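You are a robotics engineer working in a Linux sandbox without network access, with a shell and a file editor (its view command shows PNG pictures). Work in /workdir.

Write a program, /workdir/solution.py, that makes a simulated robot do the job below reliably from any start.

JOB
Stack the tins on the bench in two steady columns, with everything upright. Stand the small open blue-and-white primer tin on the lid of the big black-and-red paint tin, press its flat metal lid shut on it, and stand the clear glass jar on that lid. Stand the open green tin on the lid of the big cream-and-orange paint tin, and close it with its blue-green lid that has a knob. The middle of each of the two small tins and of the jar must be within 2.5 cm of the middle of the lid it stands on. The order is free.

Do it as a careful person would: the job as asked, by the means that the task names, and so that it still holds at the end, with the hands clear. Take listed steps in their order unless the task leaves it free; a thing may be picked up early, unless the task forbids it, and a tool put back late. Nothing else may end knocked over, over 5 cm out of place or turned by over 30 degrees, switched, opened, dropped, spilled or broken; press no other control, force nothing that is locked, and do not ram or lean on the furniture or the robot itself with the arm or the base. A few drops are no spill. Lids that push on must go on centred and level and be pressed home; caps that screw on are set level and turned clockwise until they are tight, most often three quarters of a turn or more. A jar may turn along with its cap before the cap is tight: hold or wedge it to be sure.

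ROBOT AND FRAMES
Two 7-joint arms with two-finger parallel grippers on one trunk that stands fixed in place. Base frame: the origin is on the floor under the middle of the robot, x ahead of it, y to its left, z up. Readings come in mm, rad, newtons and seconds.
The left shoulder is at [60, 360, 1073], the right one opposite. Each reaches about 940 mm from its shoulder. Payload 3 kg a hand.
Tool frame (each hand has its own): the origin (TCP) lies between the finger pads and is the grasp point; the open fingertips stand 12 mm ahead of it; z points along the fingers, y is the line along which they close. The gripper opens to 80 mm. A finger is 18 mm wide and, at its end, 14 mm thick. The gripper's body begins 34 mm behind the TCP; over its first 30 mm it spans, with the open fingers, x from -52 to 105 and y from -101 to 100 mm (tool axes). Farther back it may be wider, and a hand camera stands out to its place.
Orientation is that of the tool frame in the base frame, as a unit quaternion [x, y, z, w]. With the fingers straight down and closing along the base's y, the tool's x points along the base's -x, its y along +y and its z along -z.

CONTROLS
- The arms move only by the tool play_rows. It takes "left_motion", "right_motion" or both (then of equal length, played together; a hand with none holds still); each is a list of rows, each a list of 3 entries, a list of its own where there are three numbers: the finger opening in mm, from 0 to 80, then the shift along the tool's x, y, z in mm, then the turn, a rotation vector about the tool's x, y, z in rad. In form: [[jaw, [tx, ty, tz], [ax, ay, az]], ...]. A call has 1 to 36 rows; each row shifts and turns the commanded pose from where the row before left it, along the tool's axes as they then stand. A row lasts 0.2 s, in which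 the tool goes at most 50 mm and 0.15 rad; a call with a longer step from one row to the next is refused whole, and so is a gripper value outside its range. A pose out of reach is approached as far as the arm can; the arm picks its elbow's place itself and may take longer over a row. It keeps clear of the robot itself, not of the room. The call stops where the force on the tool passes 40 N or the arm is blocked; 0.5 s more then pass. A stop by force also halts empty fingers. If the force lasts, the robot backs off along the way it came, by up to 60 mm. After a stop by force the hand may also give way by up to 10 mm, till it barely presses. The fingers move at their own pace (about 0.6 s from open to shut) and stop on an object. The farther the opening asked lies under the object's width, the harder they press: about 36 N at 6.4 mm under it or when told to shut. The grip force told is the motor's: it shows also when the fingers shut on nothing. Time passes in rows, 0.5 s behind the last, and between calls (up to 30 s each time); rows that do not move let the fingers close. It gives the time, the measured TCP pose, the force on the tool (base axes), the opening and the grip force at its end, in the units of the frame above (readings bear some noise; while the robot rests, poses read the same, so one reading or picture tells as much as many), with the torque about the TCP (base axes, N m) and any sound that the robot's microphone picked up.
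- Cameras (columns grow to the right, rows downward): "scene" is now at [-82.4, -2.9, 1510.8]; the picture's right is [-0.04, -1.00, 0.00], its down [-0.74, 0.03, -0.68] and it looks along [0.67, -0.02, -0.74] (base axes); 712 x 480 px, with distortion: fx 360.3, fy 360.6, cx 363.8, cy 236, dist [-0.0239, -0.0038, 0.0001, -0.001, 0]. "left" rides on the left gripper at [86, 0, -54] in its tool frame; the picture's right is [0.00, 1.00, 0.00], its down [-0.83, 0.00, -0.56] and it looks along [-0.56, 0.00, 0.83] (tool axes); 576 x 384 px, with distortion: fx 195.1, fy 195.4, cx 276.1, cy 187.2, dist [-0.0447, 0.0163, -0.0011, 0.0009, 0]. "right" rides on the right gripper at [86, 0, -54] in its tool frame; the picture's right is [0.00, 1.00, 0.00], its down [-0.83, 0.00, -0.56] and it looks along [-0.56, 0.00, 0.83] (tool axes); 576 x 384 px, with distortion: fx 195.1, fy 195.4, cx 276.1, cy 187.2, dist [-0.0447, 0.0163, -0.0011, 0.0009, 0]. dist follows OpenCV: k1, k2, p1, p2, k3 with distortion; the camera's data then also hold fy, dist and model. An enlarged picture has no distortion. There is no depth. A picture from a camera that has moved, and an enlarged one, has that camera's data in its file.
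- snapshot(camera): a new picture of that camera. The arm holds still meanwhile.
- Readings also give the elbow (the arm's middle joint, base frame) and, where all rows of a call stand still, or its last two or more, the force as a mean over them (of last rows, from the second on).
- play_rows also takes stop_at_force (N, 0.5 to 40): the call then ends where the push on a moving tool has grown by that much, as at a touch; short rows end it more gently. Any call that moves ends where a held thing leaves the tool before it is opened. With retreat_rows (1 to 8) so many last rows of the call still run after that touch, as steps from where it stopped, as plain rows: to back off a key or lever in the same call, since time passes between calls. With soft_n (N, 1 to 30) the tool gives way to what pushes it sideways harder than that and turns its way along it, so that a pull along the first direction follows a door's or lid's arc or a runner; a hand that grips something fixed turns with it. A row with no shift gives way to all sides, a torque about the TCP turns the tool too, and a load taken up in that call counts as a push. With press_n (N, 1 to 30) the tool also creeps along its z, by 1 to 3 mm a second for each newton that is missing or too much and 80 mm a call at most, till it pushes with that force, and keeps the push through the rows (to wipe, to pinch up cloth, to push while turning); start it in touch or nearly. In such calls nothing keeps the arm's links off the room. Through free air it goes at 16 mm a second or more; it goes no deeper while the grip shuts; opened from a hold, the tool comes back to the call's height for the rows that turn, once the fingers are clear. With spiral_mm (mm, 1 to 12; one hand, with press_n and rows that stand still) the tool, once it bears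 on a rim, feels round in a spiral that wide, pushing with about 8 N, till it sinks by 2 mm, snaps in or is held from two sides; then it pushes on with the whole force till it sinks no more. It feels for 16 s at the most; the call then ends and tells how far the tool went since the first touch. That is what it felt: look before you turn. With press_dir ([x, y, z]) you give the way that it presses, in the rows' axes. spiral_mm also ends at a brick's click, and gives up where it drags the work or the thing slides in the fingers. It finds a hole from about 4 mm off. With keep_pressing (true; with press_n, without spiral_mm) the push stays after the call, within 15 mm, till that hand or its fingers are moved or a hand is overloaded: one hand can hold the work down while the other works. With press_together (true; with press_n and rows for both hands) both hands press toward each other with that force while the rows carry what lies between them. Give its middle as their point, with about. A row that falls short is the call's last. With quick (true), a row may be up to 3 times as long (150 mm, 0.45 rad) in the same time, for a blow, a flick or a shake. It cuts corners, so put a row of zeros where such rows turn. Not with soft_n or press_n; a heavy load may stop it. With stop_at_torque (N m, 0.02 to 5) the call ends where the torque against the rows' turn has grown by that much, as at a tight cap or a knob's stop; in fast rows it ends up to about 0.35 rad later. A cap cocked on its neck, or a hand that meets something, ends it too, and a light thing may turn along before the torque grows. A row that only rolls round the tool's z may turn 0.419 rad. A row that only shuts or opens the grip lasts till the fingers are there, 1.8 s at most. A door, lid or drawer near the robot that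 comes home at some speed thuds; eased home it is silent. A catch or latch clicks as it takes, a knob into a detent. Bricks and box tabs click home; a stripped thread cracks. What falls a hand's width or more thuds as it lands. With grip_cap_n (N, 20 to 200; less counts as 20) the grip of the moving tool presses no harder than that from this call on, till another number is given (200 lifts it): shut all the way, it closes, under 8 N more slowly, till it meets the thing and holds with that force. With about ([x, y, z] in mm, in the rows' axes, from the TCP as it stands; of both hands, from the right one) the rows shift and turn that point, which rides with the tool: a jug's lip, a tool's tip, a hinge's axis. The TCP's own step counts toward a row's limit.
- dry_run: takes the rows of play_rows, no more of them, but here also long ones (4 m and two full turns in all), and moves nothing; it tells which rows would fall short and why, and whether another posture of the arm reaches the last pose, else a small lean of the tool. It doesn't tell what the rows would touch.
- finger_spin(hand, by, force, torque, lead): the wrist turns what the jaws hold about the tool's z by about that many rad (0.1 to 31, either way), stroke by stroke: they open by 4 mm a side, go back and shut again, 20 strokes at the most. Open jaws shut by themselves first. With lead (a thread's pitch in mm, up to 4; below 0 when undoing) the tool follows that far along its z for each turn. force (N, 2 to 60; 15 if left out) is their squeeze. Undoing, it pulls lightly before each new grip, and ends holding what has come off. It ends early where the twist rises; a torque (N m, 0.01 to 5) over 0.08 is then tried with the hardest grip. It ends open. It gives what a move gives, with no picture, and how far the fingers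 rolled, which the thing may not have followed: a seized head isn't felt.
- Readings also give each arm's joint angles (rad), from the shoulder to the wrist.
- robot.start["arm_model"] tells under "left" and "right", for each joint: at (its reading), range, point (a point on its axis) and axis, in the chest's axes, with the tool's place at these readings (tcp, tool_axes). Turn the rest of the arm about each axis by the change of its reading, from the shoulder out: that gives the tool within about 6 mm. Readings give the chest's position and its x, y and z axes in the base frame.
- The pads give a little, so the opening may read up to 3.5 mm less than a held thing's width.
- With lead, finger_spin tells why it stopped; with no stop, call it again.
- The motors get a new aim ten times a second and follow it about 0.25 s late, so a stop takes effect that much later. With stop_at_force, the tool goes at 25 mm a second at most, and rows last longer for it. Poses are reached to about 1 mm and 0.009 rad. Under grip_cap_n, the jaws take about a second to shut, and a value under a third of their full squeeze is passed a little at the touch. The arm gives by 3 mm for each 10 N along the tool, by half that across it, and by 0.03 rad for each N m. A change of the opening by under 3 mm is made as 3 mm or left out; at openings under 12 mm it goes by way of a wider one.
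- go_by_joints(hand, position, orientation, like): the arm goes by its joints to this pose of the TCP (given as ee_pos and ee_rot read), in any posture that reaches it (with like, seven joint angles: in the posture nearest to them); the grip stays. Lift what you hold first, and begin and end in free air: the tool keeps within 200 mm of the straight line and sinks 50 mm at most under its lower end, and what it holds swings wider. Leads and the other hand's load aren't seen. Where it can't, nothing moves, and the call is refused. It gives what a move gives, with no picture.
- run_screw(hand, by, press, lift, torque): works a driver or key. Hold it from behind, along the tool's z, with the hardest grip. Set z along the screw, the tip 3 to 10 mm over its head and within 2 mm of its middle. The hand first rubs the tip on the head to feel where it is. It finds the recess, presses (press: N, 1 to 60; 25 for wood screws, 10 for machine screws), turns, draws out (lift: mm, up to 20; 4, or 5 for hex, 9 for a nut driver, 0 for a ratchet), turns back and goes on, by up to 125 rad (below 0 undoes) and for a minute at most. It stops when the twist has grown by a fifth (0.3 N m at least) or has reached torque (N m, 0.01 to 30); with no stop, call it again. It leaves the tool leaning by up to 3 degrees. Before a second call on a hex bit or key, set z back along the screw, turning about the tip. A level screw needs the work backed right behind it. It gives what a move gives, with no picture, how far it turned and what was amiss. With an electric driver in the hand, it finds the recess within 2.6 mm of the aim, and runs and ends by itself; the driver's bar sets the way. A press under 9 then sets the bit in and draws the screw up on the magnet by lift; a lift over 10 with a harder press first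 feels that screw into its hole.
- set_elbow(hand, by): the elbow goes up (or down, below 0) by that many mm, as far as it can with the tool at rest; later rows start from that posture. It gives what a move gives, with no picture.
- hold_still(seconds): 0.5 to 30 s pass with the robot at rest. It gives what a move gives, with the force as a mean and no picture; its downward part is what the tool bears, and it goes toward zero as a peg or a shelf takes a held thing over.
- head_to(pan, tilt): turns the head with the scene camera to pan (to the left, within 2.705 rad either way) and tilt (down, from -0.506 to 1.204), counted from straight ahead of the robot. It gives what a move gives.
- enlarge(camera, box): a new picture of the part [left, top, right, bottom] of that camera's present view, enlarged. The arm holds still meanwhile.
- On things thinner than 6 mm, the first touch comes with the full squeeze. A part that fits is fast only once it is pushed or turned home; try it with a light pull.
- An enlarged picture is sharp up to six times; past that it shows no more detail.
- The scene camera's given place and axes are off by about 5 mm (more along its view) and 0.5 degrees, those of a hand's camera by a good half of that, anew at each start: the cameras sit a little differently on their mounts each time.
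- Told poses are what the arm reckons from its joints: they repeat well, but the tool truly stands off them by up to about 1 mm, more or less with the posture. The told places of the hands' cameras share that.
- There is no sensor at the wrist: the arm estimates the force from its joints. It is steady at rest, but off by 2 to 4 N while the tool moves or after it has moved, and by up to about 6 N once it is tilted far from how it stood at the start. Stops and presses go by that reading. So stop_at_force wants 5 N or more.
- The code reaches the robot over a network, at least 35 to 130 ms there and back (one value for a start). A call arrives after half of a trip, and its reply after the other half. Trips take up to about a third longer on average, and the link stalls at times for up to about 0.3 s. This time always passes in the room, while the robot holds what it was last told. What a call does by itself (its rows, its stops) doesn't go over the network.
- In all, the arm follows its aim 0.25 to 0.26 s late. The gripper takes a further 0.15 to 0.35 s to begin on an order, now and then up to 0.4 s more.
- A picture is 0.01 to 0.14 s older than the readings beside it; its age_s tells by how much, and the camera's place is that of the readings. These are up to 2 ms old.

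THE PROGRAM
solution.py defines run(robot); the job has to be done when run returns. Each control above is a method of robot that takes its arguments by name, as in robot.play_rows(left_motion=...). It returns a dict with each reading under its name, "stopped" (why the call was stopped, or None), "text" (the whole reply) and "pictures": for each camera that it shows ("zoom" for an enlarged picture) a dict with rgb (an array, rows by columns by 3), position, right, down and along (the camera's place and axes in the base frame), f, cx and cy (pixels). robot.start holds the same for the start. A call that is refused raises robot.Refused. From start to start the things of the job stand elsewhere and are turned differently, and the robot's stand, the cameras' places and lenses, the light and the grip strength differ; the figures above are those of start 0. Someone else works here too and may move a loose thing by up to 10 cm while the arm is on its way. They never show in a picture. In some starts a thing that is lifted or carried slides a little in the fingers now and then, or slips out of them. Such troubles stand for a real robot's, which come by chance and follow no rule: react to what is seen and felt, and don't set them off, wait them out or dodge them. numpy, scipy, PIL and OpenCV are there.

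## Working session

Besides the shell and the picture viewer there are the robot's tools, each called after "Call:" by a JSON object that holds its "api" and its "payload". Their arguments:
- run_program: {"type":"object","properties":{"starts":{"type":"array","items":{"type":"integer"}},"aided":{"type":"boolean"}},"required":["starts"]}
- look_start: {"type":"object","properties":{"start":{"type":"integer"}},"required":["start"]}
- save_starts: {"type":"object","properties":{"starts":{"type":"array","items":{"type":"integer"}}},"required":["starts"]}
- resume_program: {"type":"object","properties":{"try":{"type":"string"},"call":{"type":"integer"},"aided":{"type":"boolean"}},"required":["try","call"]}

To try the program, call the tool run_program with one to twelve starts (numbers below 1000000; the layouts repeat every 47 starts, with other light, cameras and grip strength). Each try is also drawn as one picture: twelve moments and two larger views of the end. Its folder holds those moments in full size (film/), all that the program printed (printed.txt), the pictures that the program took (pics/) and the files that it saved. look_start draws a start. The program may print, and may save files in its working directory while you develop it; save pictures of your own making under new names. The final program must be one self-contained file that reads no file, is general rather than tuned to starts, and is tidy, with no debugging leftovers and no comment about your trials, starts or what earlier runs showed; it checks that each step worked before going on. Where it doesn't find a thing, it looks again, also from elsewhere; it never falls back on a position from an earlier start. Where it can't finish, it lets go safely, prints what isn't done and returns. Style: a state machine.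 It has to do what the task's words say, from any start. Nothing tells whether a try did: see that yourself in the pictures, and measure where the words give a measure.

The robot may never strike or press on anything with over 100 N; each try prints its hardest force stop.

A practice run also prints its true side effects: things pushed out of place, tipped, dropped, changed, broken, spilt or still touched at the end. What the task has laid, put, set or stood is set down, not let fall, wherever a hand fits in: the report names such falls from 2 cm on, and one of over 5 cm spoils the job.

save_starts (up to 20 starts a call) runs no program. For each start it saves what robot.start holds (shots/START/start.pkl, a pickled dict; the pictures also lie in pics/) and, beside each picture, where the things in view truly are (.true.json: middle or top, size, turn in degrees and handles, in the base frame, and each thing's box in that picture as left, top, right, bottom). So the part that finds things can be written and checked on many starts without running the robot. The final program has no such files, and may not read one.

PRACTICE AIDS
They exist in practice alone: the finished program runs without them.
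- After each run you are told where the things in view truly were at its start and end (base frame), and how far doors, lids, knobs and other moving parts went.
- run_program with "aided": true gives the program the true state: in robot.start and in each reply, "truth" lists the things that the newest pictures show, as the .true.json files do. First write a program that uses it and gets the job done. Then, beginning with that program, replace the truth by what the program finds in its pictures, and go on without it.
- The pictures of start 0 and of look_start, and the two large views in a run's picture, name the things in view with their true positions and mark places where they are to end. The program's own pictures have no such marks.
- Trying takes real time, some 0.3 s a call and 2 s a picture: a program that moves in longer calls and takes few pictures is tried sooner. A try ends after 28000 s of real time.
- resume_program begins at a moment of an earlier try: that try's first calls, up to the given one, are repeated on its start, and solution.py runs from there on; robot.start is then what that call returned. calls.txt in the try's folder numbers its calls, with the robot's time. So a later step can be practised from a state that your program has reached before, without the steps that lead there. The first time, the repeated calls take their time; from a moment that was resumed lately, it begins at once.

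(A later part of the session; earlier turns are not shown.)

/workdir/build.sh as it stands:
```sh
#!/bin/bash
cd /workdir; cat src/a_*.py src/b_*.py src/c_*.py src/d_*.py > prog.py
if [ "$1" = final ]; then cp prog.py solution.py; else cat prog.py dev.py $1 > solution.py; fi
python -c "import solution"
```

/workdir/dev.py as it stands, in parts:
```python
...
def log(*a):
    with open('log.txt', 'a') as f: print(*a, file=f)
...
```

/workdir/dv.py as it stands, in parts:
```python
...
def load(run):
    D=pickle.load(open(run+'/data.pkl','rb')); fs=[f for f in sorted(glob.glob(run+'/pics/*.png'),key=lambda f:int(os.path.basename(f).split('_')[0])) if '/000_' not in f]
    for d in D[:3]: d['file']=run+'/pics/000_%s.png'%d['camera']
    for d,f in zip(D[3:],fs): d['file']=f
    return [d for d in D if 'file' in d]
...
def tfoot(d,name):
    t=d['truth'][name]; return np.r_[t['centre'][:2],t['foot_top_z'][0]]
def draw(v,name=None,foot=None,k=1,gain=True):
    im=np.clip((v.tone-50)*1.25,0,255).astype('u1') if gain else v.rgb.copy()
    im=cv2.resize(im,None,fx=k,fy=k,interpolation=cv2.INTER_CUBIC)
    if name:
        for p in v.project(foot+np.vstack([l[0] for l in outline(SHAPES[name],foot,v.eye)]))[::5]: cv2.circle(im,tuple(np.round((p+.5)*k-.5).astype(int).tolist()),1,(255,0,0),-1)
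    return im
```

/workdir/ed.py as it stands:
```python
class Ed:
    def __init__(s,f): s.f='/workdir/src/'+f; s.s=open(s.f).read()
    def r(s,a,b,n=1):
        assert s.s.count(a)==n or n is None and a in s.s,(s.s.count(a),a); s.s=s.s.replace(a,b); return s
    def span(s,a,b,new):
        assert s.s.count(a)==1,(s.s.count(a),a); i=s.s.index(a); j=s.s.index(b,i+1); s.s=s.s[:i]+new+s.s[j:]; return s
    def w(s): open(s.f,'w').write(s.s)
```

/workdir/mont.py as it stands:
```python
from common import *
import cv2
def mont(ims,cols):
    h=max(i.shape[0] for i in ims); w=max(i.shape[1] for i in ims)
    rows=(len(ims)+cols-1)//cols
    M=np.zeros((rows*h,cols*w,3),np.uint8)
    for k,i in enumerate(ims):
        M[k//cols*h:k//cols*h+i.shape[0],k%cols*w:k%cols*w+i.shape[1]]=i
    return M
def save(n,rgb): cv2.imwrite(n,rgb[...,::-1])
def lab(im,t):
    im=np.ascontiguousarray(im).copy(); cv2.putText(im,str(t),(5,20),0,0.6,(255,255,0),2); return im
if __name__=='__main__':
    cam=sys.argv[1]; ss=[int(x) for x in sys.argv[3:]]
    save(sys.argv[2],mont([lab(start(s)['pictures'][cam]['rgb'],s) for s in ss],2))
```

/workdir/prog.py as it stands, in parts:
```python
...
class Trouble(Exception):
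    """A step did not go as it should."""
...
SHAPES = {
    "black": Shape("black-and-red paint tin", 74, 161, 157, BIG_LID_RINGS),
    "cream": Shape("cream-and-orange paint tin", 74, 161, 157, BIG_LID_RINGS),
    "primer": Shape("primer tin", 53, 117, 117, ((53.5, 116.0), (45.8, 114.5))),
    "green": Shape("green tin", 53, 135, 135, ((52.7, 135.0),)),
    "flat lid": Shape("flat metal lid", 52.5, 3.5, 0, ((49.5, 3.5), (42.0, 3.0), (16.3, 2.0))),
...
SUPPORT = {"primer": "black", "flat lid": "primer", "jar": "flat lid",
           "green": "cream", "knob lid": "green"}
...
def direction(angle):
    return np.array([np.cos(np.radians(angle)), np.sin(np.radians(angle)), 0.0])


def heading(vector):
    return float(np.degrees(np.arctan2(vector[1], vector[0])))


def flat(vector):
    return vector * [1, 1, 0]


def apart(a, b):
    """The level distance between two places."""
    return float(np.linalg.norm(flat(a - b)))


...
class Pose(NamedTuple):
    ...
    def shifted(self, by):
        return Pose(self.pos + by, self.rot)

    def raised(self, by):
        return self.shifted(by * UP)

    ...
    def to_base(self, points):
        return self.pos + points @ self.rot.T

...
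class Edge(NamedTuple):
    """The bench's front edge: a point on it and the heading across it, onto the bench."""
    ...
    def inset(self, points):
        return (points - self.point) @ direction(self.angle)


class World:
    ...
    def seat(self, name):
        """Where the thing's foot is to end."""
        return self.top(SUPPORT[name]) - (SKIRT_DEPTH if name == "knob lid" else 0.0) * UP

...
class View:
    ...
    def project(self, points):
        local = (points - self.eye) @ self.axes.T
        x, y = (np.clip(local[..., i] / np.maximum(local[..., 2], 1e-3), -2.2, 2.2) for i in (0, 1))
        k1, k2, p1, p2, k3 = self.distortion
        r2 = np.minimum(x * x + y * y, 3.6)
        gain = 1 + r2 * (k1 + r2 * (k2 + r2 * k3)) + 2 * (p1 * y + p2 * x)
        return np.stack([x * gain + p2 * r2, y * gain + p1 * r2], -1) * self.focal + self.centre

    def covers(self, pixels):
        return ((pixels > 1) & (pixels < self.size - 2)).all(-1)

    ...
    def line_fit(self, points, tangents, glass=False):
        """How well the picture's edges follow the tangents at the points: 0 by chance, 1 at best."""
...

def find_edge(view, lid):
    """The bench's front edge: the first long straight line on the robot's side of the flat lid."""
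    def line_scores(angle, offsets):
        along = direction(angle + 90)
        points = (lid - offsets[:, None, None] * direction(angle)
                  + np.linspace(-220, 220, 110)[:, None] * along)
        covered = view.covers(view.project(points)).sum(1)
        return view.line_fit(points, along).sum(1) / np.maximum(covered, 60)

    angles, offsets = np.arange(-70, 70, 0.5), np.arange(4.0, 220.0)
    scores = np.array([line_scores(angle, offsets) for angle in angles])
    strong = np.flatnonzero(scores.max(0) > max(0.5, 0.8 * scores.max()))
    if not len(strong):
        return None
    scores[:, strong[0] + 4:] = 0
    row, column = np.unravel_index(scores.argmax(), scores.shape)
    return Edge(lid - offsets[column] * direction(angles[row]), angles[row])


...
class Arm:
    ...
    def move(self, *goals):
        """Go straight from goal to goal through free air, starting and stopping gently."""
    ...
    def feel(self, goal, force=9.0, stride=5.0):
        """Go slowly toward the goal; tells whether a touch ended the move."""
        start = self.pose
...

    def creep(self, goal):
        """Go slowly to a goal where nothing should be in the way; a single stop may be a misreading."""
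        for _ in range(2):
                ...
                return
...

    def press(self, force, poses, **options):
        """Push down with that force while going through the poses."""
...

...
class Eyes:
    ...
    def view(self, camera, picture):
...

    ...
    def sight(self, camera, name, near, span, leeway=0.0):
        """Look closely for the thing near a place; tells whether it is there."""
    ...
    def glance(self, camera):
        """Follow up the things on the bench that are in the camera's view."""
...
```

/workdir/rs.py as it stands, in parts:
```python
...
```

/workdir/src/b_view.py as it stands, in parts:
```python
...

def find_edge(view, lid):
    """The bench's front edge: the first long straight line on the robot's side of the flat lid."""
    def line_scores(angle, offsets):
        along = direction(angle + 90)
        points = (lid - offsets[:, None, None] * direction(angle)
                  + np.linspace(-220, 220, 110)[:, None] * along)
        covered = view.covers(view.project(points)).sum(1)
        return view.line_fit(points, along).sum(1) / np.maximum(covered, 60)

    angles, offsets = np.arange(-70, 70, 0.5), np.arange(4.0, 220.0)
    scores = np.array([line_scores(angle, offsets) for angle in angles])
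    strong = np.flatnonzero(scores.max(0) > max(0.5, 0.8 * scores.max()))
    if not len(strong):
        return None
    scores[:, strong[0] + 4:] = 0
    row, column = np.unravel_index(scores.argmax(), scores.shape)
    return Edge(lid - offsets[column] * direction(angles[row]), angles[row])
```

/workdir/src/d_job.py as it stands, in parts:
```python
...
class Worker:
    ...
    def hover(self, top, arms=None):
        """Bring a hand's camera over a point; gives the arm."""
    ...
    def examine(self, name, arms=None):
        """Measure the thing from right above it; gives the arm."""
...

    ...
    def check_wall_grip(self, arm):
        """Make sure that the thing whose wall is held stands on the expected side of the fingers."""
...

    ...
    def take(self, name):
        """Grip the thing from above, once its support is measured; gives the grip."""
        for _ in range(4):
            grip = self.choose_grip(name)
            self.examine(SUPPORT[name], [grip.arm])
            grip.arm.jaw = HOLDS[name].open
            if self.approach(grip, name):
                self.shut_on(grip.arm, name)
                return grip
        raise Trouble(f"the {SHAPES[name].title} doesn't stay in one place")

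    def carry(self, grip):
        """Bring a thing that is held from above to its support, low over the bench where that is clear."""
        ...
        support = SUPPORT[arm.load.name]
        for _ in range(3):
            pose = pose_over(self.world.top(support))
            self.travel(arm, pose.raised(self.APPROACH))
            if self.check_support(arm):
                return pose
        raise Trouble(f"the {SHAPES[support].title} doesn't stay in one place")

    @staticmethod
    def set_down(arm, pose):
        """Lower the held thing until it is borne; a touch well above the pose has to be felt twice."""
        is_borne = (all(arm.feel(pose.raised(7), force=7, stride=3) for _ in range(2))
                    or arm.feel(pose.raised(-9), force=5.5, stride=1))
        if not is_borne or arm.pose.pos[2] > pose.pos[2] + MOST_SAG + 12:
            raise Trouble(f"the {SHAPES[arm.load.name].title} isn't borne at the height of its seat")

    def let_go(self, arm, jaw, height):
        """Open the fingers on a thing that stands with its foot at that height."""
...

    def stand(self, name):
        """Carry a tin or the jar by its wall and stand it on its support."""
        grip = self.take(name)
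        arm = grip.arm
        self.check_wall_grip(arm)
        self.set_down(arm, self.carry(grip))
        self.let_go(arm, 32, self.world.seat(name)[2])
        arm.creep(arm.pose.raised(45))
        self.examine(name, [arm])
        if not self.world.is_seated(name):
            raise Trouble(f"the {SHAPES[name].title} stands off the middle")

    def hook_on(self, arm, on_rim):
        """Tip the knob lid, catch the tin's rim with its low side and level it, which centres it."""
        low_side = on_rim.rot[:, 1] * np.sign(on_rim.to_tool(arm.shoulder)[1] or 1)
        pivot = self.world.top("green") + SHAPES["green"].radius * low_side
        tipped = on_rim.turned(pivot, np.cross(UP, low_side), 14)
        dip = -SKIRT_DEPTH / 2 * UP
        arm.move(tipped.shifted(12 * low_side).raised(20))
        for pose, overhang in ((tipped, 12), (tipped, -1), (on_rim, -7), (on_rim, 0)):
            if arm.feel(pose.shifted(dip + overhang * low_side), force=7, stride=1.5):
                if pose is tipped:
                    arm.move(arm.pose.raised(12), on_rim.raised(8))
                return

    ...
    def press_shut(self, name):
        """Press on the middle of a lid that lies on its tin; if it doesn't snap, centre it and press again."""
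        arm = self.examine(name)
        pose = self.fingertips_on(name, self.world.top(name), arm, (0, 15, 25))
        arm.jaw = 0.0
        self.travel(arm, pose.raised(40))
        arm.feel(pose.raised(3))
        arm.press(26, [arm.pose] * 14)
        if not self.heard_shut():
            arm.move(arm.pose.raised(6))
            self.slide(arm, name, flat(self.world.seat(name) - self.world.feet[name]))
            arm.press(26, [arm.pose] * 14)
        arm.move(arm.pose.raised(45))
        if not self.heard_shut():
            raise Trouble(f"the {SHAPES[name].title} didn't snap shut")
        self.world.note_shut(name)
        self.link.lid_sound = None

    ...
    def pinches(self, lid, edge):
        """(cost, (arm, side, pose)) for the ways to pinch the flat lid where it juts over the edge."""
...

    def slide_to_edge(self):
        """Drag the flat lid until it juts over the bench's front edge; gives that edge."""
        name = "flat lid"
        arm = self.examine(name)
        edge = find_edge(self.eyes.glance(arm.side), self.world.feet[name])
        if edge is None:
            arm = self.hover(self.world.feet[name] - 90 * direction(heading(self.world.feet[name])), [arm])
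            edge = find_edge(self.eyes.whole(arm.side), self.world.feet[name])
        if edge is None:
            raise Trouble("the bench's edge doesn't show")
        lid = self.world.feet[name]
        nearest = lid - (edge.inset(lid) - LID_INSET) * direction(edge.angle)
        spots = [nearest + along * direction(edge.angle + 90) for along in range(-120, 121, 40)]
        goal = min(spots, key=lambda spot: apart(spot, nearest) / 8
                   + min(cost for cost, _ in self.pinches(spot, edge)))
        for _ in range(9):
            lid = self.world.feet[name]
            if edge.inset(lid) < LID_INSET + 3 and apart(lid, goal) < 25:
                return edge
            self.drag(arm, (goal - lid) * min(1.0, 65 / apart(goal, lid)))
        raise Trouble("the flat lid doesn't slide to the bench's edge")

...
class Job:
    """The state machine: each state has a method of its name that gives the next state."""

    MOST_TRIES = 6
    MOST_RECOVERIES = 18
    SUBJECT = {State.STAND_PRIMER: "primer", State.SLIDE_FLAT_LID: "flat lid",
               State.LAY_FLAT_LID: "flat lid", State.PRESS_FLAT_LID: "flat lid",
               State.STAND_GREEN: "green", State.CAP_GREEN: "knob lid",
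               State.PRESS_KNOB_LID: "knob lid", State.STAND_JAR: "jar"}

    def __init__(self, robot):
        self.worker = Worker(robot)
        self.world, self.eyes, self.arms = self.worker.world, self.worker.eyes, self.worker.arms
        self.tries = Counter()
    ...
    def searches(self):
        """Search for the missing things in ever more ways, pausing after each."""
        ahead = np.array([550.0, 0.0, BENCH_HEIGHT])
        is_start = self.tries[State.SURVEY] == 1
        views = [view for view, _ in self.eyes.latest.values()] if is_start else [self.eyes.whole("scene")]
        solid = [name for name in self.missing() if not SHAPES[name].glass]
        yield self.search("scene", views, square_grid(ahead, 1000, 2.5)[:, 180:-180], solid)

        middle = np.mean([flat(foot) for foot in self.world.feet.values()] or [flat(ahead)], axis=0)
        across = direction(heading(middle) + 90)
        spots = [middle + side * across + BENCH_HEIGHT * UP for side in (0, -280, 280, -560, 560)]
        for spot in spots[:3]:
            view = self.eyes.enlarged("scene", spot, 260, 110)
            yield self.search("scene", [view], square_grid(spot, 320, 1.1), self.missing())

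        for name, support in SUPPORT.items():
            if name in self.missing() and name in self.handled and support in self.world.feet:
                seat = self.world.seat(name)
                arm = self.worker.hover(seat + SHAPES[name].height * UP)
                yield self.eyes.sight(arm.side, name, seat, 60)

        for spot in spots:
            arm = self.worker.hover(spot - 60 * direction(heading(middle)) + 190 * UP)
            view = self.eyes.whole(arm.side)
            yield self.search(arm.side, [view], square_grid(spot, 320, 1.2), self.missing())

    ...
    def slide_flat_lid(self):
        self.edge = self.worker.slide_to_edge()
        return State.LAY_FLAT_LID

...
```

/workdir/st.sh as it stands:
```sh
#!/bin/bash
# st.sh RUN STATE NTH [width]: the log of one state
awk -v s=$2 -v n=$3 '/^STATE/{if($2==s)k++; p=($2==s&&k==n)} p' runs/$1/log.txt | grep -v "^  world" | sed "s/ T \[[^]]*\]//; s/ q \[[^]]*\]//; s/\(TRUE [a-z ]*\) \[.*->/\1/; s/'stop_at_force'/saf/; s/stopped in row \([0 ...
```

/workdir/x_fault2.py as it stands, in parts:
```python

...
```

```bash
cd /workdir && grep -H TROUBLE runs/01[1-9]_*/log.txt runs/02[0-3]_*/log.txt 2>/dev/null | sed 's/runs\///; s/\/log.txt:TROUBLE//' | cut -c1-120 | awk '{k=$0; sub(/^[^ ]* /,"",k); a[k]=a[k]" "$1} END{for(k in a) print k, "::", a[k]}' | sed 's/_start/:/g' | sort; ls -d runs/01[1-9]_* runs/02[0-3]_* | wc -l; echo knob; grep -h "find.*knob lid 28 .*1044" runs/01[5-8]_*/log.txt | awk '{print $10}' | sort -n | tr '\n' ' '; echo; echo jar hand bench; grep -h "find sight [lr][a-z]* jar 28 .* 762" runs/01[5-8]_*/log.txt runs/022_*/log.txt | awk '{print $9}' | sort -n | tr '\n' ' '; echo; echo jar scene;  for d in runs/01[5-8]_*; do grep -h "find sight scene jar 35" $d/log.txt | awk '{print $9}'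 | sort -n | tail -1; done | sort -n | tr '\n' ' '; cat dv.py
```

```text
calibrate the left arm can't get to [332. 401. 967.] ::  013:43
cap_green the lid with the knob left the fingers ::  013:4 015:7 017:4 018:31 018:36 020:38 020:38 021:14 021:36 021:4
cap_green the right hand met something ::  013:16 015:5
press_flat_lid the flat metal lid didn't snap shut ::  020:31 020:31 020:31 020:31 020:31 020:31 020:38 020:38 020:38 020:38 020:38 020:38 020:39 020:40 022:38 022:41
stand_green the fingers shut to 0.0 mm, not on the green tin ::  013:25 013:43
stand_green the green tin isn't where it was ::  013:30
stand_green the green tin left the fingers ::  016:14
stand_jar the fingers shut to 0.0 mm, not on the glass jar ::  015:13
stand_jar the flat metal lid isn't where it was ::  013:30
stand_jar the glass jar doesn't show where it was ::  018:26 018:29
stand_jar the glass jar isn't where it was ::  012:0 013:15 013:16 013:16 013:16 013:16 013:25 013:30
stand_jar the glass jar left the fingers ::  016:7
stand_primer the primer tin left the fingers ::  013:15 014:4 014:4 015:17 015:17 016:14 016:17
73
knob
0.53 0.57 0.57 0.58 0.59 0.61 0.61 0.61 0.61 0.62 0.62 0.63 0.63 0.63 0.63 0.63 0.64 0.64 0.64 0.64 0.64 0.64 0.65 0.65 0.66 0.66 0.66 0.66 0.67 0.71 0.72 
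jar hand bench
0.03 0.05 0.06 0.08 0.08 0.08 0.09 0.11 0.25 0.28 0.30 0.31 0.32 0.34 0.34 0.35 0.35 0.38 0.39 0.39 0.40 0.41 0.42 0.43 0.45 0.45 0.45 0.46 0.47 0.48 0.49 0.49 0.49 0.49 0.51 0.52 0.54 0.55 0.56 0.56 0.56 0.56 0.58 0.58 0.59 0.60 0.61 0.61 0.61 0.61 0.61 0.62 0.62 0.63 0.63 0.64 0.65 0.65 0.65 0.66 0.67 0.68 0.68 0.69 0.74 
jar scene
0.26 0.46 0.48 0.53 0.53 0.55 0.56 0.58 0.58 0.59 0.60 0.60 0.61 0.62 0.63 0.63 0.63 0.63 0.64 0.64 0.64 0.64 0.64 0.64 0.67 0.67 0.68 0.68 0.68 0.70 0.75 0.77 0.78 0.78 0.78 0.81 # offline access to the views of dev runs
import pickle,glob,json,os,sys,cv2,numpy as np
import prog
from prog import *
from mont import mont,save,lab
np.set_printoptions(precision=2,suppress=True,linewidth=190)
def load(run):
    D=pickle.load(open(run+'/data.pkl','rb')); fs=[f for f in sorted(glob.glob(run+'/pics/*.png'),key=lambda f:int(os.path.basename(f).split('_')[0])) if '/000_' not in f]
    for d in D[:3]: d['file']=run+'/pics/000_%s.png'%d['camera']
    for d,f in zip(D[3:],fs): d['file']=f
    return [d for d in D if 'file' in d]
def view(d,offset=None):
    p=dict(d['pic']); p['rgb']=np.ascontiguousarray(cv2.imread(d['file'])[...,::-1]); return View(d['camera'],p,d['offset'] if offset is None else offset,d['bodies'])
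def tfoot(d,name):
    t=d['truth'][name]; return np.r_[t['centre'][:2],t['foot_top_z'][0]]
def draw(v,name=None,foot=None,k=1,gain=True):
    im=np.clip((v.tone-50)*1.25,0,255).astype('u1') if gain else v.rgb.copy()
    im=cv2.resize(im,None,fx=k,fy=k,interpolation=cv2.INTER_CUBIC)
    if name:
        for p in v.project(foot+np.vstack([l[0] for l in outline(SHAPES[name],foot,v.eye)]))[::5]: cv2.circle(im,tuple(np.round((p+.5)*k-.5).astype(int).tolist()),1,(255,0,0),-1)
    return im
```

```bash
cd /workdir && cp prog.py old/prog_v024.py && python - <<'EOF'
from ed import Ed
e=Ed('b_view.py')
i=e.s.index('def find_edge')
e.s=e.s[:i]+'''def find_edge(views, lid):
    """The bench's front edge: the first long line, in all views, on the robot's side of the flat lid."""
    def line_scores(view, angle):
        along = direction(angle + 90)
        points = (lid - offsets[:, None, None] * direction(angle)
                  + np.linspace(-220, 220, 110)[:, None] * along)
        beside_lid = np.linalg.norm(points - lid, axis=-1) > SHAPES["flat lid"].radius
        shown = view.covers(view.project(points)) & beside_lid
        return (shown * view.line_fit(points, along)).sum(1) / np.maximum(shown.sum(1), 60)

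    angles, offsets = np.arange(-70, 70, 0.5), np.arange(4.0, 220.0)
    scores = np.min([[line_scores(view, angle) for angle in angles] for view in views], axis=0)
    strong = np.flatnonzero(scores.max(0) > max(0.5, 0.8 * scores.max()))
    if not len(strong):
        return None
    scores[:, strong[0] + 4:] = 0
    row, column = np.unravel_index(scores.argmax(), scores.shape)
    return Edge(lid - offsets[column] * direction(angles[row]), angles[row])


'''
e.w()
EOF
./build.sh; cat > t25.py <<'EOF'
from dv import *
def prof(view,lid):
    angles, offsets = np.arange(-70, 70, 0.5), np.arange(4.0, 220.0)
    def line_scores(view, angle):
        along = direction(angle + 90)
        points = (lid - offsets[:, None, None] * direction(angle) + np.linspace(-220, 220, 110)[:, None] * along)
        shown = view.covers(view.project(points)) & (np.linalg.norm(points - lid, axis=-1) > 52.5)
        return (shown * view.line_fit(points, along)).sum(1) / np.maximum(shown.sum(1), 60)
    s=np.array([line_scores(view,a) for a in angles]).max(0)
    k=np.flatnonzero((s==ndimage.maximum_filter(s,7))&(s>0.35))
    return ' '.join('%d:%.2f'%(offsets[i],s[i]) for i in k)
ims=[]
for run in sorted(glob.glob(sys.argv[1])):
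    for d in load(run):
        if 'slide_to_edge' in d['by'] and 'glance' in d['by']:
            v=view(d); lid=tfoot(d,'flat lid'); lid[2]=762
            e=find_edge([v],lid); print(run[5:],d['n'],e and round(e.inset(lid)),prof(v,lid)); ims.append(draw(v))
save(mont(ims[:6],3),'v/edge.png') if 0 else cv2.imwrite('v/edge.png',np.vstack([np.hstack(ims[0:2]),np.hstack(ims[2:4])])[...,::-1])
EOF
python t25.py 'runs/024_*'
```

```text
024_start2 124 82 82:0.91 94:0.72 102:0.45 111:0.53 141:0.41
024_start2 161 24 24:0.84 29:0.74 42:0.73 51:0.47 60:0.41 69:0.83 78:0.77
024_start28 119 80 80:0.92 93:0.76 100:0.73 112:0.43
024_start28 150 26 26:0.88 41:0.62 46:0.71 67:0.42 76:0.86 86:0.81
024_start34 145 80 80:0.86 91:0.75 97:0.70 112:0.43
024_start34 176 24 24:0.85 29:0.70 39:0.60 44:0.72 64:0.40 74:0.80 83:0.76
024_start43 118 80 80:0.88
024_start43 155 27 14:0.52 29:0.82 39:0.64 50:0.70
024_start7 156 81 82:0.83 90:0.73 94:0.71 111:0.44
024_start7 187 24 24:0.71 29:0.67 43:0.67 57:0.40 62:0.39 71:0.81 81:0.70
```

```bash
cd /workdir && python t25.py 'runs/01[5-8]_*' | cut -c1-90; python t25.py 'runs/022_*' | cut -c1-90
```

```text
015_start1 71 80 80:0.90 100:0.49 135:0.48
015_start10 69 79 51:0.42 79:0.94 91:0.76 106:0.55
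015_start11 69 78 78:0.95 109:0.44 165:0.50
022_start31 85 81 81:0.93 106:0.50
022_start38 71 81 81:0.85 103:0.42
022_start4 69 79 79:0.87 107:0.44
022_start41 71 79 79:0.94 101:0.35 107:0.37 151:0.52
022_start42 71 81 81:0.89 101:0.45 142:0.35
022_start44 72 78 68:0.36 78:0.91 105:0.50
022_start45 71 79 79:0.82 92:0.44 100:0.41 105:0.39 115:0.41
022_start46 73 79 79:0.90 95:0.49 104:0.40Traceback (most recent call last):
  File "/workdir/t25.py", line 14, in <module>
    for d in load(run):
             ~~~~^^^^^
  File "/workdir/dv.py", line 8, in load
    D=pickle.load(open(run+'/data.pkl','rb')); fs=[f for f in sorted(glob.glob(run+'/pics/*.png'),key=lambda f:int(os.path.basename(f).split('_')[0])) if '/000_' not in f]
                  ~~~~^^^^^^^^^^^^^^^^^^^^^^
FileNotFoundError: [Errno 2] No such file or directory: 'runs/015_start12/data.pkl'
```

```bash
cd /workdir && python - <<'EOF'
from ed import Ed
e=Ed('b_view.py')
i=e.s.index('def find_edge')
e.s=e.s[:i]+'''def find_edge(view, lid):
    """The bench's front edge: the first long straight line on the robot's side of the flat lid."""
    def line_scores(angle, offsets):
        along = direction(angle + 90)
        points = (lid - offsets[:, None, None] * direction(angle)
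                  + np.linspace(-220, 220, 110)[:, None] * along)
        is_bare = np.linalg.norm(points - lid, axis=-1) > SHAPES["flat lid"].radius
        shown = view.covers(view.project(points)) & is_bare
        return (shown * view.line_fit(points, along)).sum(1) / np.maximum(shown.sum(1), 60)

    angles, offsets = np.arange(-70, 70, 0.5), np.arange(4.0, 220.0)
    scores = np.array([line_scores(angle, offsets) for angle in angles])
    best = scores.max(0)
    lines = np.flatnonzero((best > 0.62) & (best == ndimage.maximum_filter(best, 7)))
    if not len(lines):
        return None
    angle = angles[scores[:, lines[0]].argmax()]
    return Edge(lid - offsets[lines[0]] * direction(angle), angle)


'''
e.w()

e=Ed('d_job.py')
e.span('''    def slide_to_edge(self):''','''        lid = self.world.feet[name]
        nearest''','''    def look_for_edge(self, arm):
        """Find the bench's front edge from above the flat lid, or else from nearer to the robot."""
        lid = self.world.feet["flat lid"]
        for back in (0, 90, 40):
            if back:
                self.hover(lid - back * direction(heading(lid)), [arm])
            edge = find_edge(self.eyes.glance(arm.side), lid)
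            if edge is not None:
                return edge
        raise Trouble("the bench's edge doesn't show")

    def slide_to_edge(self, arm, edge):
        """Drag the flat lid until it juts over the bench's front edge."""
        name = "flat lid"
''')
e.r('''        goal = min(spots, key=lambda spot: apart(spot, nearest) / 8
                   + min(cost for cost, _ in self.pinches(spot, edge)))
''','''        spots = [spot for spot in spots if apart(spot, nearest) <= 2.5 * apart(lid, nearest)]
        goal = min(spots, key=lambda spot: apart(spot, nearest) / 8
                   + min(cost for cost, _ in self.pinches(spot, edge)))
''')
e.r('''apart(lid, goal) < 25:
                return edge''','''apart(lid, goal) < 25:
                return''')
e.r('''        self.edge = self.worker.slide_to_edge()
''','''        arm = self.worker.examine("flat lid")
        self.edge = self.edge or self.worker.look_for_edge(arm)
        self.worker.slide_to_edge(arm, self.edge)
''')
e.r('''            self.examine(SUPPORT[name], [grip.arm])
            grip.arm.jaw''','''            if not self.world.is_up(name):
                self.examine(SUPPORT[name], [grip.arm])
            grip.arm.jaw''')
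e.r('''    @staticmethod
    def set_down(''','''    def recentre(self, arm):
        """Lift the held thing just off its support and over the middle; gives the pose to set it down at."""
        pose = arm.pose.shifted(flat(self.world.seat(arm.load.name) - arm.pose.to_base(arm.load.foot)))
        arm.move(arm.pose.raised(14), pose.raised(14))
        return pose

    @staticmethod
    def set_down(''')
e.span('''    def stand(self, name):''','''    def hook_on''','''    def stand(self, name):
        """Take a tin or the jar by its wall, stand it on the middle of its support and measure it there."""
        is_up = self.world.is_up(name)
        grip = self.take(name)
        arm = grip.arm
        self.check_wall_grip(arm)
        self.set_down(arm, self.recentre(arm) if is_up else self.carry(grip))
        self.let_go(arm, 32, self.world.seat(name)[2])
        arm.creep(arm.pose.raised(45))
        self.examine(name, [arm])

''')
e.r('''        arm.feel(pose.raised(3))
        arm.press(26, [arm.pose] * 14)
''','''        if not (arm.feel(pose.raised(4)) or arm.feel(pose.raised(-8), force=7, stride=1.5)):
            raise Trouble(f"the {SHAPES[name].title} isn't felt on its tin")
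        arm.press(26, [arm.pose] * 14)
''')
e.r('''                yield self.eyes.sight(arm.side, name, seat, 60)
''','''                yield self.eyes.sight(arm.side, name, seat, 60, self.SEAT_LEEWAY.get(name, 0.0))
''')
e.r('''    SUBJECT = {''','''    SEAT_LEEWAY = {"flat lid": -0.2, "jar": 0.1}    # an open tin's rim looks like a lid; glass is faint
    SUBJECT = {''')
e.w()
EOF
./build.sh x_fault2.py; python t25.py 'runs/024_*' | cut -c1-30
```

```text
Traceback (most recent call last):
  File "/workdir/t25.py", line 17, in <module>
    e=find_edge([v],lid); print(run[5:],d['n'],e and round(e.inset(lid)),prof(v,lid)); ims.append(draw(v))
  File "/workdir/prog.py", line 468, in find_edge
    scores = np.array([line_scores(angle, offsets) for angle in angles])
                       ~~~~~~~~~~~^^^^^^^^^^^^^^^^
  File "/workdir/prog.py", line 464, in line_scores
    shown = view.covers(view.project(points)) & is_bare
            ^^^^^^^^^^^
AttributeError: 'list' object has no attribute 'covers'
```

```bash
cd /workdir && sed -i 's/find_edge(\[v\],lid)/find_edge(v,lid)/' t25.py; python t25.py 'runs/024_*' | cut -c1-30; python t25.py 'runs/022_*' | cut -c1-30; df -h /workdir | tail -1; du -sh runs
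```

```text
024_start2 124 82 82:0.91 94:0
024_start2 161 24 24:0.84 29:0
024_start28 119 80 80:0.92 93:
024_start28 150 26 26:0.88 41:
024_start34 145 80 80:0.86 91:
024_start34 176 24 24:0.85 29:
024_start43 118 80 80:0.88
024_start43 155 29 14:0.52 29:
024_start7 156 82 82:0.83 90:0
024_start7 187 24 24:0.71 29:0
022_start31 85 81 81:0.93 106:
022_start38 71 81 81:0.85 103:
022_start4 69 79 79:0.87 107:0
022_start41 71 79 79:0.94 101:
022_start42 71 81 81:0.89 101:
022_start44 72 78 68:0.36 78:0
022_start45 71 79 79:0.82 92:0
022_start46 73 79 79:0.90 95:0
/dev/vda        252G  4.2G   78G   6% /
2.6G	runs
```

Call:
{"api": "run_program", "payload": {"starts": [2,7,28,30,34,43], "aided": true}}

```text
start 2: the program ran to its end; ended at 464 s after 285 calls; force stops 0; side effects: none; picture: runs/026_start2/film.png
truly, at the start (base frame, mm): primer tin middle [743.0, 279.0, 820.0], turned -82.0 degrees; lid middle [810.0, 100.0, 921.0], turned -90.0 degrees; lid middle [650.0, 400.0, 764.0], turned -90.0 degrees; brush jar middle [653.0, -4.0, 817.0], turned -53.0 degrees; spacer tin middle [625.0, -179.0, 829.0], turned 56.0 degrees; lid middle [831.0, -133.0, 921.0], turned 3.0 degrees; lid middle [670.0, -400.0, 784.0], turned -90.0 degrees; dial middle [630.0, 160.0, 810.0], turned to 0.0 degrees (shut 0.0, open 355.0); setting timer middle [630.0, 160.0, 779.0], turned -90.0 degrees; emulsion tin middle [831.0, -133.0, 840.0], turned 3.0 degrees; masonry paint tin middle [810.0, 100.0, 840.0], turned -90.0 degrees
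truly, at the end (base frame, mm): primer tin middle [809.0, 99.0, 981.0], turned -78.0 degrees; lid middle [810.0, 100.0, 921.0], turned -90.0 degrees; lid middle [808.0, 99.0, 1042.0], turned -128.0 degrees; brush jar middle [823.0, 83.0, 1098.0], turned -64.0 degrees; spacer tin middle [839.0, -127.0, 990.0], turned 40.0 degrees; lid middle [831.0, -133.0, 921.0], turned 3.0 degrees; lid middle [839.0, -127.0, 1065.0], turned -70.0 degrees
truly, parts that move: dial turns from 0 (shut) to 355 (open) degrees: 0 at the start, 0 to 0 on the way, 0 at the end; fixings drawer slides from 0 (shut) to 330 (open) mm: 0 at the start, 0 to 0 on the way, 0 at the end; safety drawer slides from 0 (shut) to 330 (open) mm: 0 at the start, 0 to 0 on the way, 0 at the end
LAY_FLAT_LID: the fingers shut to 0.0 mm, not on the flat metal lid

start 7: the program ran to its end; ended at 482 s after 291 calls; force stops 0; side effects: none; picture: runs/026_start7/film.png
truly, at the start (base frame, mm): primer tin middle [776.0, 322.0, 820.0], turned -154.0 degrees; lid middle [783.0, 80.0, 921.0], turned -18.0 degrees; lid middle [650.0, 350.0, 764.0], turned -90.0 degrees; brush jar middle [682.0, -114.0, 817.0], turned -156.0 degrees; spacer tin middle [635.0, -304.0, 829.0], turned -162.0 degrees; lid middle [830.0, -174.0, 921.0], turned 85.0 degrees; lid middle [670.0, -450.0, 784.0], turned -90.0 degrees; dial middle [630.0, 110.0, 810.0], turned to 0.0 degrees (shut 0.0, open 355.0); masonry paint tin middle [783.0, 80.0, 840.0], turned -18.0 degrees; setting timer middle [630.0, 110.0, 779.0], turned -90.0 degrees
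truly, at the end (base frame, mm): primer tin middle [783.0, 79.0, 981.0], turned -149.0 degrees; lid middle [783.0, 80.0, 921.0], turned -18.0 degrees; lid middle [782.0, 79.0, 1042.0], turned -123.0 degrees; brush jar middle [763.0, 73.0, 1098.0], turned -168.0 degrees; spacer tin middle [829.0, -167.0, 990.0], turned -134.0 degrees; lid middle [830.0, -174.0, 921.0], turned 85.0 degrees; lid middle [829.0, -167.0, 1065.0], turned -67.0 degrees
truly, parts that move: dial turns from 0 (shut) to 355 (open) degrees: 0 at the start, 0 to 0 on the way, 0 at the end; fixings drawer slides from 0 (shut) to 330 (open) mm: 0 at the start, 0 to 0 on the way, 0 at the end; safety drawer slides from 0 (shut) to 330 (open) mm: 0 at the start, 0 to 0 on the way, 0 at the end
LAY_FLAT_LID: the fingers shut to 0.0 mm, not on the flat metal lid

start 28: the program ran to its end; ended at 450 s after 281 calls; force stops 0; side effects: none; picture: runs/026_start28/film.png
truly, at the start (base frame, mm): primer tin middle [726.0, 373.0, 820.0], turned -179.0 degrees; lid middle [742.0, 101.0, 921.0], turned -86.0 degrees; lid middle [600.0, 350.0, 764.0], turned -90.0 degrees; brush jar middle [585.0, -219.0, 817.0], turned 5.0 degrees; spacer tin middle [715.0, -319.0, 829.0], turned 85.0 degrees; lid middle [724.0, -78.0, 921.0], turned -4.0 degrees; lid middle [620.0, -450.0, 784.0], turned -90.0 degrees; dial middle [580.0, 110.0, 810.0], turned to 0.0 degrees (shut 0.0, open 355.0); masonry paint tin middle [742.0, 101.0, 840.0], turned -86.0 degrees; setting timer middle [580.0, 110.0, 779.0], turned -90.0 degrees
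truly, at the end (base frame, mm): primer tin middle [742.0, 99.0, 981.0], turned 156.0 degrees; lid middle [742.0, 101.0, 921.0], turned -86.0 degrees; lid middle [741.0, 99.0, 1042.0], turned -115.0 degrees; brush jar middle [760.0, 100.0, 1098.0], turned 9.0 degrees; spacer tin middle [727.0, -75.0, 990.0], turned 104.0 degrees; lid middle [724.0, -78.0, 921.0], turned -4.0 degrees; lid middle [726.0, -75.0, 1065.0], turned -58.0 degrees
truly, parts that move: dial turns from 0 (shut) to 355 (open) degrees: 0 at the start, 0 to 0 on the way, 0 at the end; fixings drawer slides from 0 (shut) to 330 (open) mm: 0 at the start, 0 to 0 on the way, 0 at the end; safety drawer slides from 0 (shut) to 330 (open) mm: 0 at the start, 0 to 0 on the way, 0 at the end; tiling drawer slides from 0 (shut) to 330 (open) mm: 0 at the start, 0 to 0 on the way, 0 at the end
LAY_FLAT_LID: the fingers shut to 0.0 mm, not on the flat metal lid

start 30: the program ran to its end; ended at 446 s after 294 calls; force stops 0; side effects: none; picture: runs/026_start30/film.png
truly, at the start (base frame, mm): primer tin middle [858.0, -88.0, 820.0], turned 163.0 degrees; lid middle [608.0, -467.0, 921.0], turned -135.0 degrees; lid middle [707.0, -141.0, 764.0], turned -135.0 degrees; brush jar middle [423.0, -420.0, 817.0], turned -4.0 degrees; spacer tin middle [272.0, -561.0, 829.0], turned 152.0 degrees; lid middle [481.0, -622.0, 921.0], turned -135.0 degrees; lid middle [156.0, -721.0, 784.0], turned -135.0 degrees; dial middle [523.0, -297.0, 810.0], turned to 0.0 degrees (shut 0.0, open 355.0)
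truly, at the end (base frame, mm): primer tin middle [610.0, -461.0, 981.0], turned 117.0 degrees; lid middle [608.0, -467.0, 921.0], turned -135.0 degrees; lid middle [610.0, -459.0, 1041.0], turned -162.0 degrees; brush jar middle [630.0, -470.0, 1098.0], turned 1.0 degrees; spacer tin middle [489.0, -618.0, 990.0], turned 115.0 degrees; lid middle [481.0, -622.0, 921.0], turned -135.0 degrees; lid middle [489.0, -618.0, 1065.0], turned -89.0 degrees
truly, parts that move: dial turns from 0 (shut) to 355 (open) degrees: 0 at the start, 0 to 0 on the way, 0 at the end; safety drawer slides from 0 (shut) to 330 (open) mm: 0 at the start, 0 to 0 on the way, 0 at the end; fixings drawer slides from 0 (shut) to 330 (open) mm: 0 at the start, 0 to 0 on the way, 0 at the end; tiling drawer slides from 0 (shut) to 330 (open) mm: 0 at the start, 0 to 0 on the way, 0 at the end
LAY_FLAT_LID: the fingers shut to 0.0 mm, not on the flat metal lid

start 34: the program ran to its end; ended at 591 s after 395 calls; force stops 0; side effects: none; picture: runs/026_start34/film.png
truly, at the start (base frame, mm): primer tin middle [726.0, 501.0, 820.0], turned -63.0 degrees; lid middle [760.0, 100.0, 921.0], turned -90.0 degrees; lid middle [600.0, 400.0, 764.0], turned -90.0 degrees; brush jar middle [562.0, -185.0, 817.0], turned -67.0 degrees; spacer tin middle [715.0, -257.0, 829.0], turned -25.0 degrees; lid middle [780.0, -100.0, 921.0], turned -90.0 degrees; lid middle [620.0, -400.0, 784.0], turned -90.0 degrees; emulsion tin middle [780.0, -100.0, 840.0], turned -90.0 degrees
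truly, at the end (base frame, mm): primer tin middle [761.0, 100.0, 981.0], turned -116.0 degrees; lid middle [760.0, 100.0, 921.0], turned -90.0 degrees; lid middle [761.0, 103.0, 1041.0], turned -117.0 degrees; brush jar middle [770.0, 122.0, 1098.0], turned -46.0 degrees; spacer tin middle [774.0, -106.0, 990.0], turned -35.0 degrees; lid middle [780.0, -100.0, 921.0], turned -90.0 degrees; lid middle [774.0, -106.0, 1066.0], turned -69.0 degrees
truly, parts that move: dial turns from 0 (shut) to 355 (open) degrees: 0 at the start, 0 to 0 on the way, 0 at the end; fixings drawer slides from 0 (shut) to 330 (open) mm: 0 at the start, 0 to 0 on the way, 0 at the end; safety drawer slides from 0 (shut) to 330 (open) mm: 0 at the start, 0 to 0 on the way, 0 at the end; tiling drawer slides from 0 (shut) to 330 (open) mm: 0 at the start, 0 to 0 on the way, 0 at the end
LAY_FLAT_LID: the fingers shut to 0.0 mm, not on the flat metal lid
CAP_GREEN: the lid with the knob left the fingers
CAP_GREEN: the lid with the knob left the fingers
STAND_JAR: the left hand met something
Not done: the glass jar isn't in place on the flat metal lid.

start 43: the program ran to its end; ended at 542 s after 346 calls; force stops 0; side effects: none; picture: runs/026_start43/film.png
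truly, at the start (base frame, mm): primer tin middle [527.0, 407.0, 820.0], turned 70.0 degrees; lid middle [560.0, 100.0, 921.0], turned -90.0 degrees; lid middle [400.0, 400.0, 764.0], turned -90.0 degrees; brush jar middle [418.0, 54.0, 817.0], turned -30.0 degrees; spacer tin middle [375.0, -248.0, 829.0], turned 132.0 degrees; lid middle [580.0, -100.0, 921.0], turned -90.0 degrees; lid middle [420.0, -400.0, 784.0], turned -90.0 degrees; masonry paint tin middle [560.0, 100.0, 840.0], turned -90.0 degrees; dial middle [380.0, 160.0, 810.0], turned to 0.0 degrees (shut 0.0, open 355.0); setting timer middle [380.0, 160.0, 779.0], turned -90.0 degrees; emulsion tin middle [580.0, -100.0, 840.0], turned -90.0 degrees
truly, at the end (base frame, mm): primer tin middle [561.0, 99.0, 981.0], turned 29.0 degrees; lid middle [560.0, 100.0, 921.0], turned -90.0 degrees; lid middle [559.0, 100.0, 1041.0], turned -121.0 degrees; brush jar middle [540.0, 91.0, 1098.0], turned -15.0 degrees; spacer tin middle [586.0, -98.0, 990.0], turned 146.0 degrees; lid middle [580.0, -100.0, 921.0], turned -90.0 degrees; lid middle [586.0, -98.0, 1065.0], turned -57.0 degrees
truly, parts that move: dial turns from 0 (shut) to 355 (open) degrees: 0 at the start, 0 to 0 on the way, 0 at the end; fixings drawer slides from 0 (shut) to 330 (open) mm: 0 at the start, 0 to 0 on the way, 0 at the end; safety drawer slides from 0 (shut) to 330 (open) mm: 0 at the start, 0 to 0 on the way, 0 at the end; tiling drawer slides from 0 (shut) to 330 (open) mm: 0 at the start, 0 to 0 on the way, 0 at the end
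STAND_PRIMER: the primer tin left the fingers
STAND_PRIMER: the primer tin left the fingers
LAY_FLAT_LID: the fingers shut to 0.0 mm, not on the flat metal lid
```

```bash
cd /workdir && python rs.py 026; for s in 2 7 28 30 43; do awk '/^STATE stand_jar/{p=1} p' runs/026_start$s/log.txt | grep -A8 FAULT | grep -E "find|STATE" | cut -c1-150; done; echo; ./st.sh 026_start34 stand_jar 2; echo; ./st.sh 026_start43 stand_primer 1 | tail -12;  ./st.sh 026_start43 stand_primer 2 | tail -12; ./st.sh 026_start43 stand_primer 3 | tail -12
```

```text
026_start2 t=456 rss=190 sys=1 cpu 17 snaps 2   grips 6 maxtilt 14 | lay_flat_lid the fingers shut to 0.0 mm, not on the flat metal lid
026_start7 t=475 rss=193 sys=1 cpu 16 snaps 2   grips 6 maxtilt 16 | lay_flat_lid the fingers shut to 0.0 mm, not on the flat metal lid
026_start28 t=444 rss=193 sys=1 cpu 15 snaps 2   grips 6 maxtilt 14 | lay_flat_lid the fingers shut to 0.0 mm, not on the flat metal lid
026_start30 t=443 rss=191 sys=1 cpu 18 snaps 2   grips 6 maxtilt 17 | lay_flat_lid the fingers shut to 0.0 mm, not on the flat metal lid
026_start34 t=587 rss=207 sys=1 cpu 22 snaps 2   grips 10 maxtilt 34 | lay_flat_lid the fingers shut to 0.0 mm, not on the flat metal lid ; cap_green the lid with the knob left the fingers ; cap_green the lid with the knob left the fingers ; stand_jar the left hand met something
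026_start43 t=538 rss=197 sys=1 cpu 19 snaps 2   grips 9 maxtilt 15 | stand_primer the primer tin left the fingers ; stand_primer the primer tin left the fingers ; lay_flat_lid the fingers shut to 0.0 mm, not on the flat metal lid

STATE stand_jar #317 t=515 rss=207 sys=1 cpu 18
GRIP jar left (24, -35.5, 95.0)
#320 517.1 l play 6  [753.1, 95.0, 1238.1] F [-0.8, 0.7, -0.1] w 38.4 0.0 
#322 find sight left jar 28 pitch 0.72 0.39 0.24 0.24 0.04 [ 757.5  106.4 1043.5] err [-13.5 -15.6]
GRIP jar left (24, -35.5, 95.0)
#325 519.2 l play 5  [745.2, 73.4, 1238.7] F [-1.1, 1.4, 0.8] w 38.4 0.0 
#327 find sight left jar 28 pitch 0.71 0.33 0.32 0.26 0.04 [ 756.4  104.5 1043.5] err [-14.6 -17.5]
#328 522.9 l play 13 {saf: 9.0} [743.3, 70.7, 1178.9] F [-2.0, 2.3, 0.7] w 38.4 0.1 
#329 fit jar 0.15 [-6.1 -0.9  0. ] err [-20.7 -18.3]
#330 524.5 l play 4  [745.2, 73.2, 1238.2] F [-0.8, 1.1, 0.4] w 38.4 0.0 
#331 find sight left jar 28 pitch 0.71 0.30 0.30 0.25 0.07 [ 756.4  104.1 1043.5] err [-14.6 -17.9]
#332 527.6 l play 12 {saf: 9.0} [744.7, 70.9, 1179.2] F [-0.8, 1.0, 1.0] w 38.4 0.1 
#333 529.5 l play 9 {saf: 9.0} [744.2, 70.5, 1167.3] F [-0.7, 2.0, 1.9] w 38.4 0.1 STOP6 the force on the tool changed by as much 
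#334 530.6 l play 6 {saf: 9.0} [743.6, 70.3, 1167.3] F [0.1, 1.5, 0.9] w 38.4 0.0 STOP3 the force on the tool changed by as much a
TROUBLE stand_jar the left hand met something

#42 56.9 l play 20  [543.4, 106.0, 1033.3] F [0.6, 1.2, -2.1] w 80.0 0.2 
#43 find sight left black 28 pitch 0.87 0.88 0.88 [560. 100. 762.] err [-0.  0.]
#45 60.8 l play 14  [520.5, 456.9, 967.2] F [3.1, -0.1, -2.0] w 38.2 0.1 
#46 find glance left primer 30 pitch 1.23 0.90 0.90 0.17 [525.8 407.8 762. ] err [-1.2  0.8]
#47 find sight left primer 28 pitch 0.78 0.89 0.89 [526.3 407.9 762. ] err [-0.7  0.9]
#48 64.6 l play 14 {saf: 9.0} [521.3, 458.0, 896.9] F [1.3, 0.2, -3.5] w 38.2 0.0 
#49 fit primer 0.75 [-0.8  0.9  0. ] err [-1.5  1.8]
#50 66.9 l play 8 {saf: 9.0} [521.0, 457.7, 858.3] F [-0.3, -0.9, -2.4] w 38.2 0.0 
#51 68.5 l play 3  [520.9, 457.7, 858.4] F [-0.9, -0.7, -2.5] w 4.8 25.9 
#53 70.5 l play 7  [521.7, 457.5, 919.7] F [-0.9, 0.0, -3.2] w 0.0 19.0 STOP6 the held thing left the tool; the commanded pose is 
TRUE primer [527.0, 412.0, 820.0] tilt 0 [762.0, 879.0]
TROUBLE stand_primer the primer tin left the fingers
#61 81.2 l play 20  [547.3, 106.8, 1031.8] F [-2.0, 0.2, -3.1] w 25.0 0.1 
#62 find sight left black 28 pitch 0.87 0.88 0.88 [560.1 100.2 762. ] err [0.1 0.2]
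#64 85.0 l play 14  [519.5, 461.2, 968.3] F [-0.2, 1.2, -1.6] w 38.0 0.1 
#65 find glance left primer 30 pitch 1.24 0.89 0.89 [525.6 412.7 762. ] err [-1.4  0.7]
#66 find sight left primer 28 pitch 0.78 0.89 0.89 0.14 [525.9 412.9 762. ] err [-1.1  0.9]
#67 89.1 l play 15 {saf: 9.0} [521.1, 462.0, 898.0] F [1.5, 0.8, -2.8] w 38.0 0.0 
#68 fit primer 0.77 [-0.4  1.2  0. ] err [-1.5  2.1]
#69 91.6 l play 9 {saf: 9.0} [521.1, 463.2, 857.9] F [-0.3, 1.3, -1.7] w 38.0 0.0 
#70 93.4 l play 3  [521.1, 463.2, 858.0] F [1.0, 0.0, -1.3] w 4.0 26.0 
#72 95.9 l play 7  [521.1, 463.1, 928.3] F [0.7, 0.6, -1.4] w 0.0 20.4 STOP7 the held thing left the tool; the commanded pose is n
TRUE primer [523.0, 464.0, 820.0] tilt 0 [762.0, 879.0]
TROUBLE stand_primer the primer tin left the fingers
FAULT primer [ 19.9 -11.5   0. ]
#98 134.2 l play 3  [602.4, 133.3, 1069.0] F [-1.4, 1.2, -12.6] w 3.2 26.2 
TRUE primer [583.0, 87.0, 1026.0] tilt 4 [963.0, 1090.0]
#99 137.8 l play 15 {saf: 7} [602.0, 133.5, 1026.8] F [1.4, 2.4, -9.6] w 3.2 26.0 
TRUE primer [581.0, 88.0, 984.0] tilt 3 [922.0, 1047.0]
#100 139.4 l play 17 {saf: 5.5} [602.6, 133.8, 1025.3] F [0.7, -0.2, -10.8] w 3.0 26.0 STOP5 the force on the tool changed by as m
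#101 141.0 l play 3  [602.4, 132.9, 1025.5] F [0.2, 1.0, -0.5] w 32.0 0.0 
TRUE primer [583.0, 86.0, 981.0] tilt 0 [923.0, 1040.0]
#102 143.7 l play 10 {saf: 9.0} [602.4, 133.0, 1070.1] F [-0.5, 2.4, -2.3] w 32.0 0.0 
#104 144.8 l play 2  [602.3, 132.9, 1090.8] F [-0.8, 0.6, -3.5] w 32.0 0.0 
#105 146.3 l play 4  [565.2, 96.4, 1149.7] F [0.6, 1.2, -2.1] w 32.0 0.1 
#106 find sight left primer 28 pitch 0.74 0.84 0.84 [583.3  86.8 923. ] err [0.3 0.8]
```

```bash
cd /workdir && cat > gs.py <<'EOF'
import glob,re,collections,sys
S=collections.defaultdict(list)
for run in sorted(glob.glob('runs/0[1-9]*_start*')):
    try: L=open(run+'/log.txt').read()
    except: continue
    g=[float(b) for a,b in re.findall(r' w ([\d.]+) ([\d.]+) q',L) if 2<float(a)<25 and float(b)>15]
    if not g or int(run[5:8])<14: continue
    st=int(run.split('start')[1]); out=re.findall(r'TROUBLE \w+ the (\w+).* left the fingers',L)
    S[st].append((sorted(g)[len(g)//2],run[5:8],''.join(o[0] for o in out),[t for t in re.findall(r'GRIP primer \w+ \((-?\d+)',L)]))
for st,v in sorted(S.items(),key=lambda kv:kv[1][0][0]): print(st,'%.0f'%v[0][0],' '.join('%s:%s(%s)'%(r,o,','.join(t)) for _,r,o,t in v))
EOF
python gs.py
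```

```text
36 21 018:l(10) 021:l()
39 22 020:(10)
40 22 020:(10)
14 22 015:(10) 016:pg(10,10) 017:(10) 021:l()
22 23 017:(10)
44 24 022:(10) 025:()
15 24 014:(10) 017:(10) 021:()
1 25 015:(17)
5 25 015:(24)
2 26 024:(24,24) 026:(24,24)
43 26 014:(10) 024:(10,10) 026:pp(10,10,10,10)
27 26 018:(17)
12 26 015:(17) 016:(17)
20 26 016:(10)
8 27 015:(10)
34 27 024:p(10,10,17) 026:ll(10,17)
41 27 022:(10)
25 28 014:(10)
30 28 014:(30) 024:pp(30,10,10) 026:(30,10)
13 28 015:(17)
37 29 018:(10)
6 30 015:(10)
35 31 018:(10)
46 32 022:(10)
42 33 022:(17)
31 34 018:l(17) 020:(17) 021:() 022:(17)
17 35 015:pp(10,10,10) 016:p(10,10) 017:(10) 021:()
10 36 015:(10)
23 36 017:(10)
38 37 020:ll(10) 021:() 022:(10)
45 37 022:(10)
3 38 015:(10)
19 39 016:(17)
16 40 014:(10)
18 41 016:(10)
7 43 015:l(17) 016:g(17) 017:(17) 021:() 024:p(17,17,17) 026:(17,17)
26 43 018:(10)
33 43 018:(10)
11 43 015:(10)
28 43 024:l(10,10) 026:(10,10)
21 44 016:(17)
24 44 017:(24)
29 44 018:(10)
4 45 014:pp(10,10,10) 017:l(10) 021:l() 022:(10)
```

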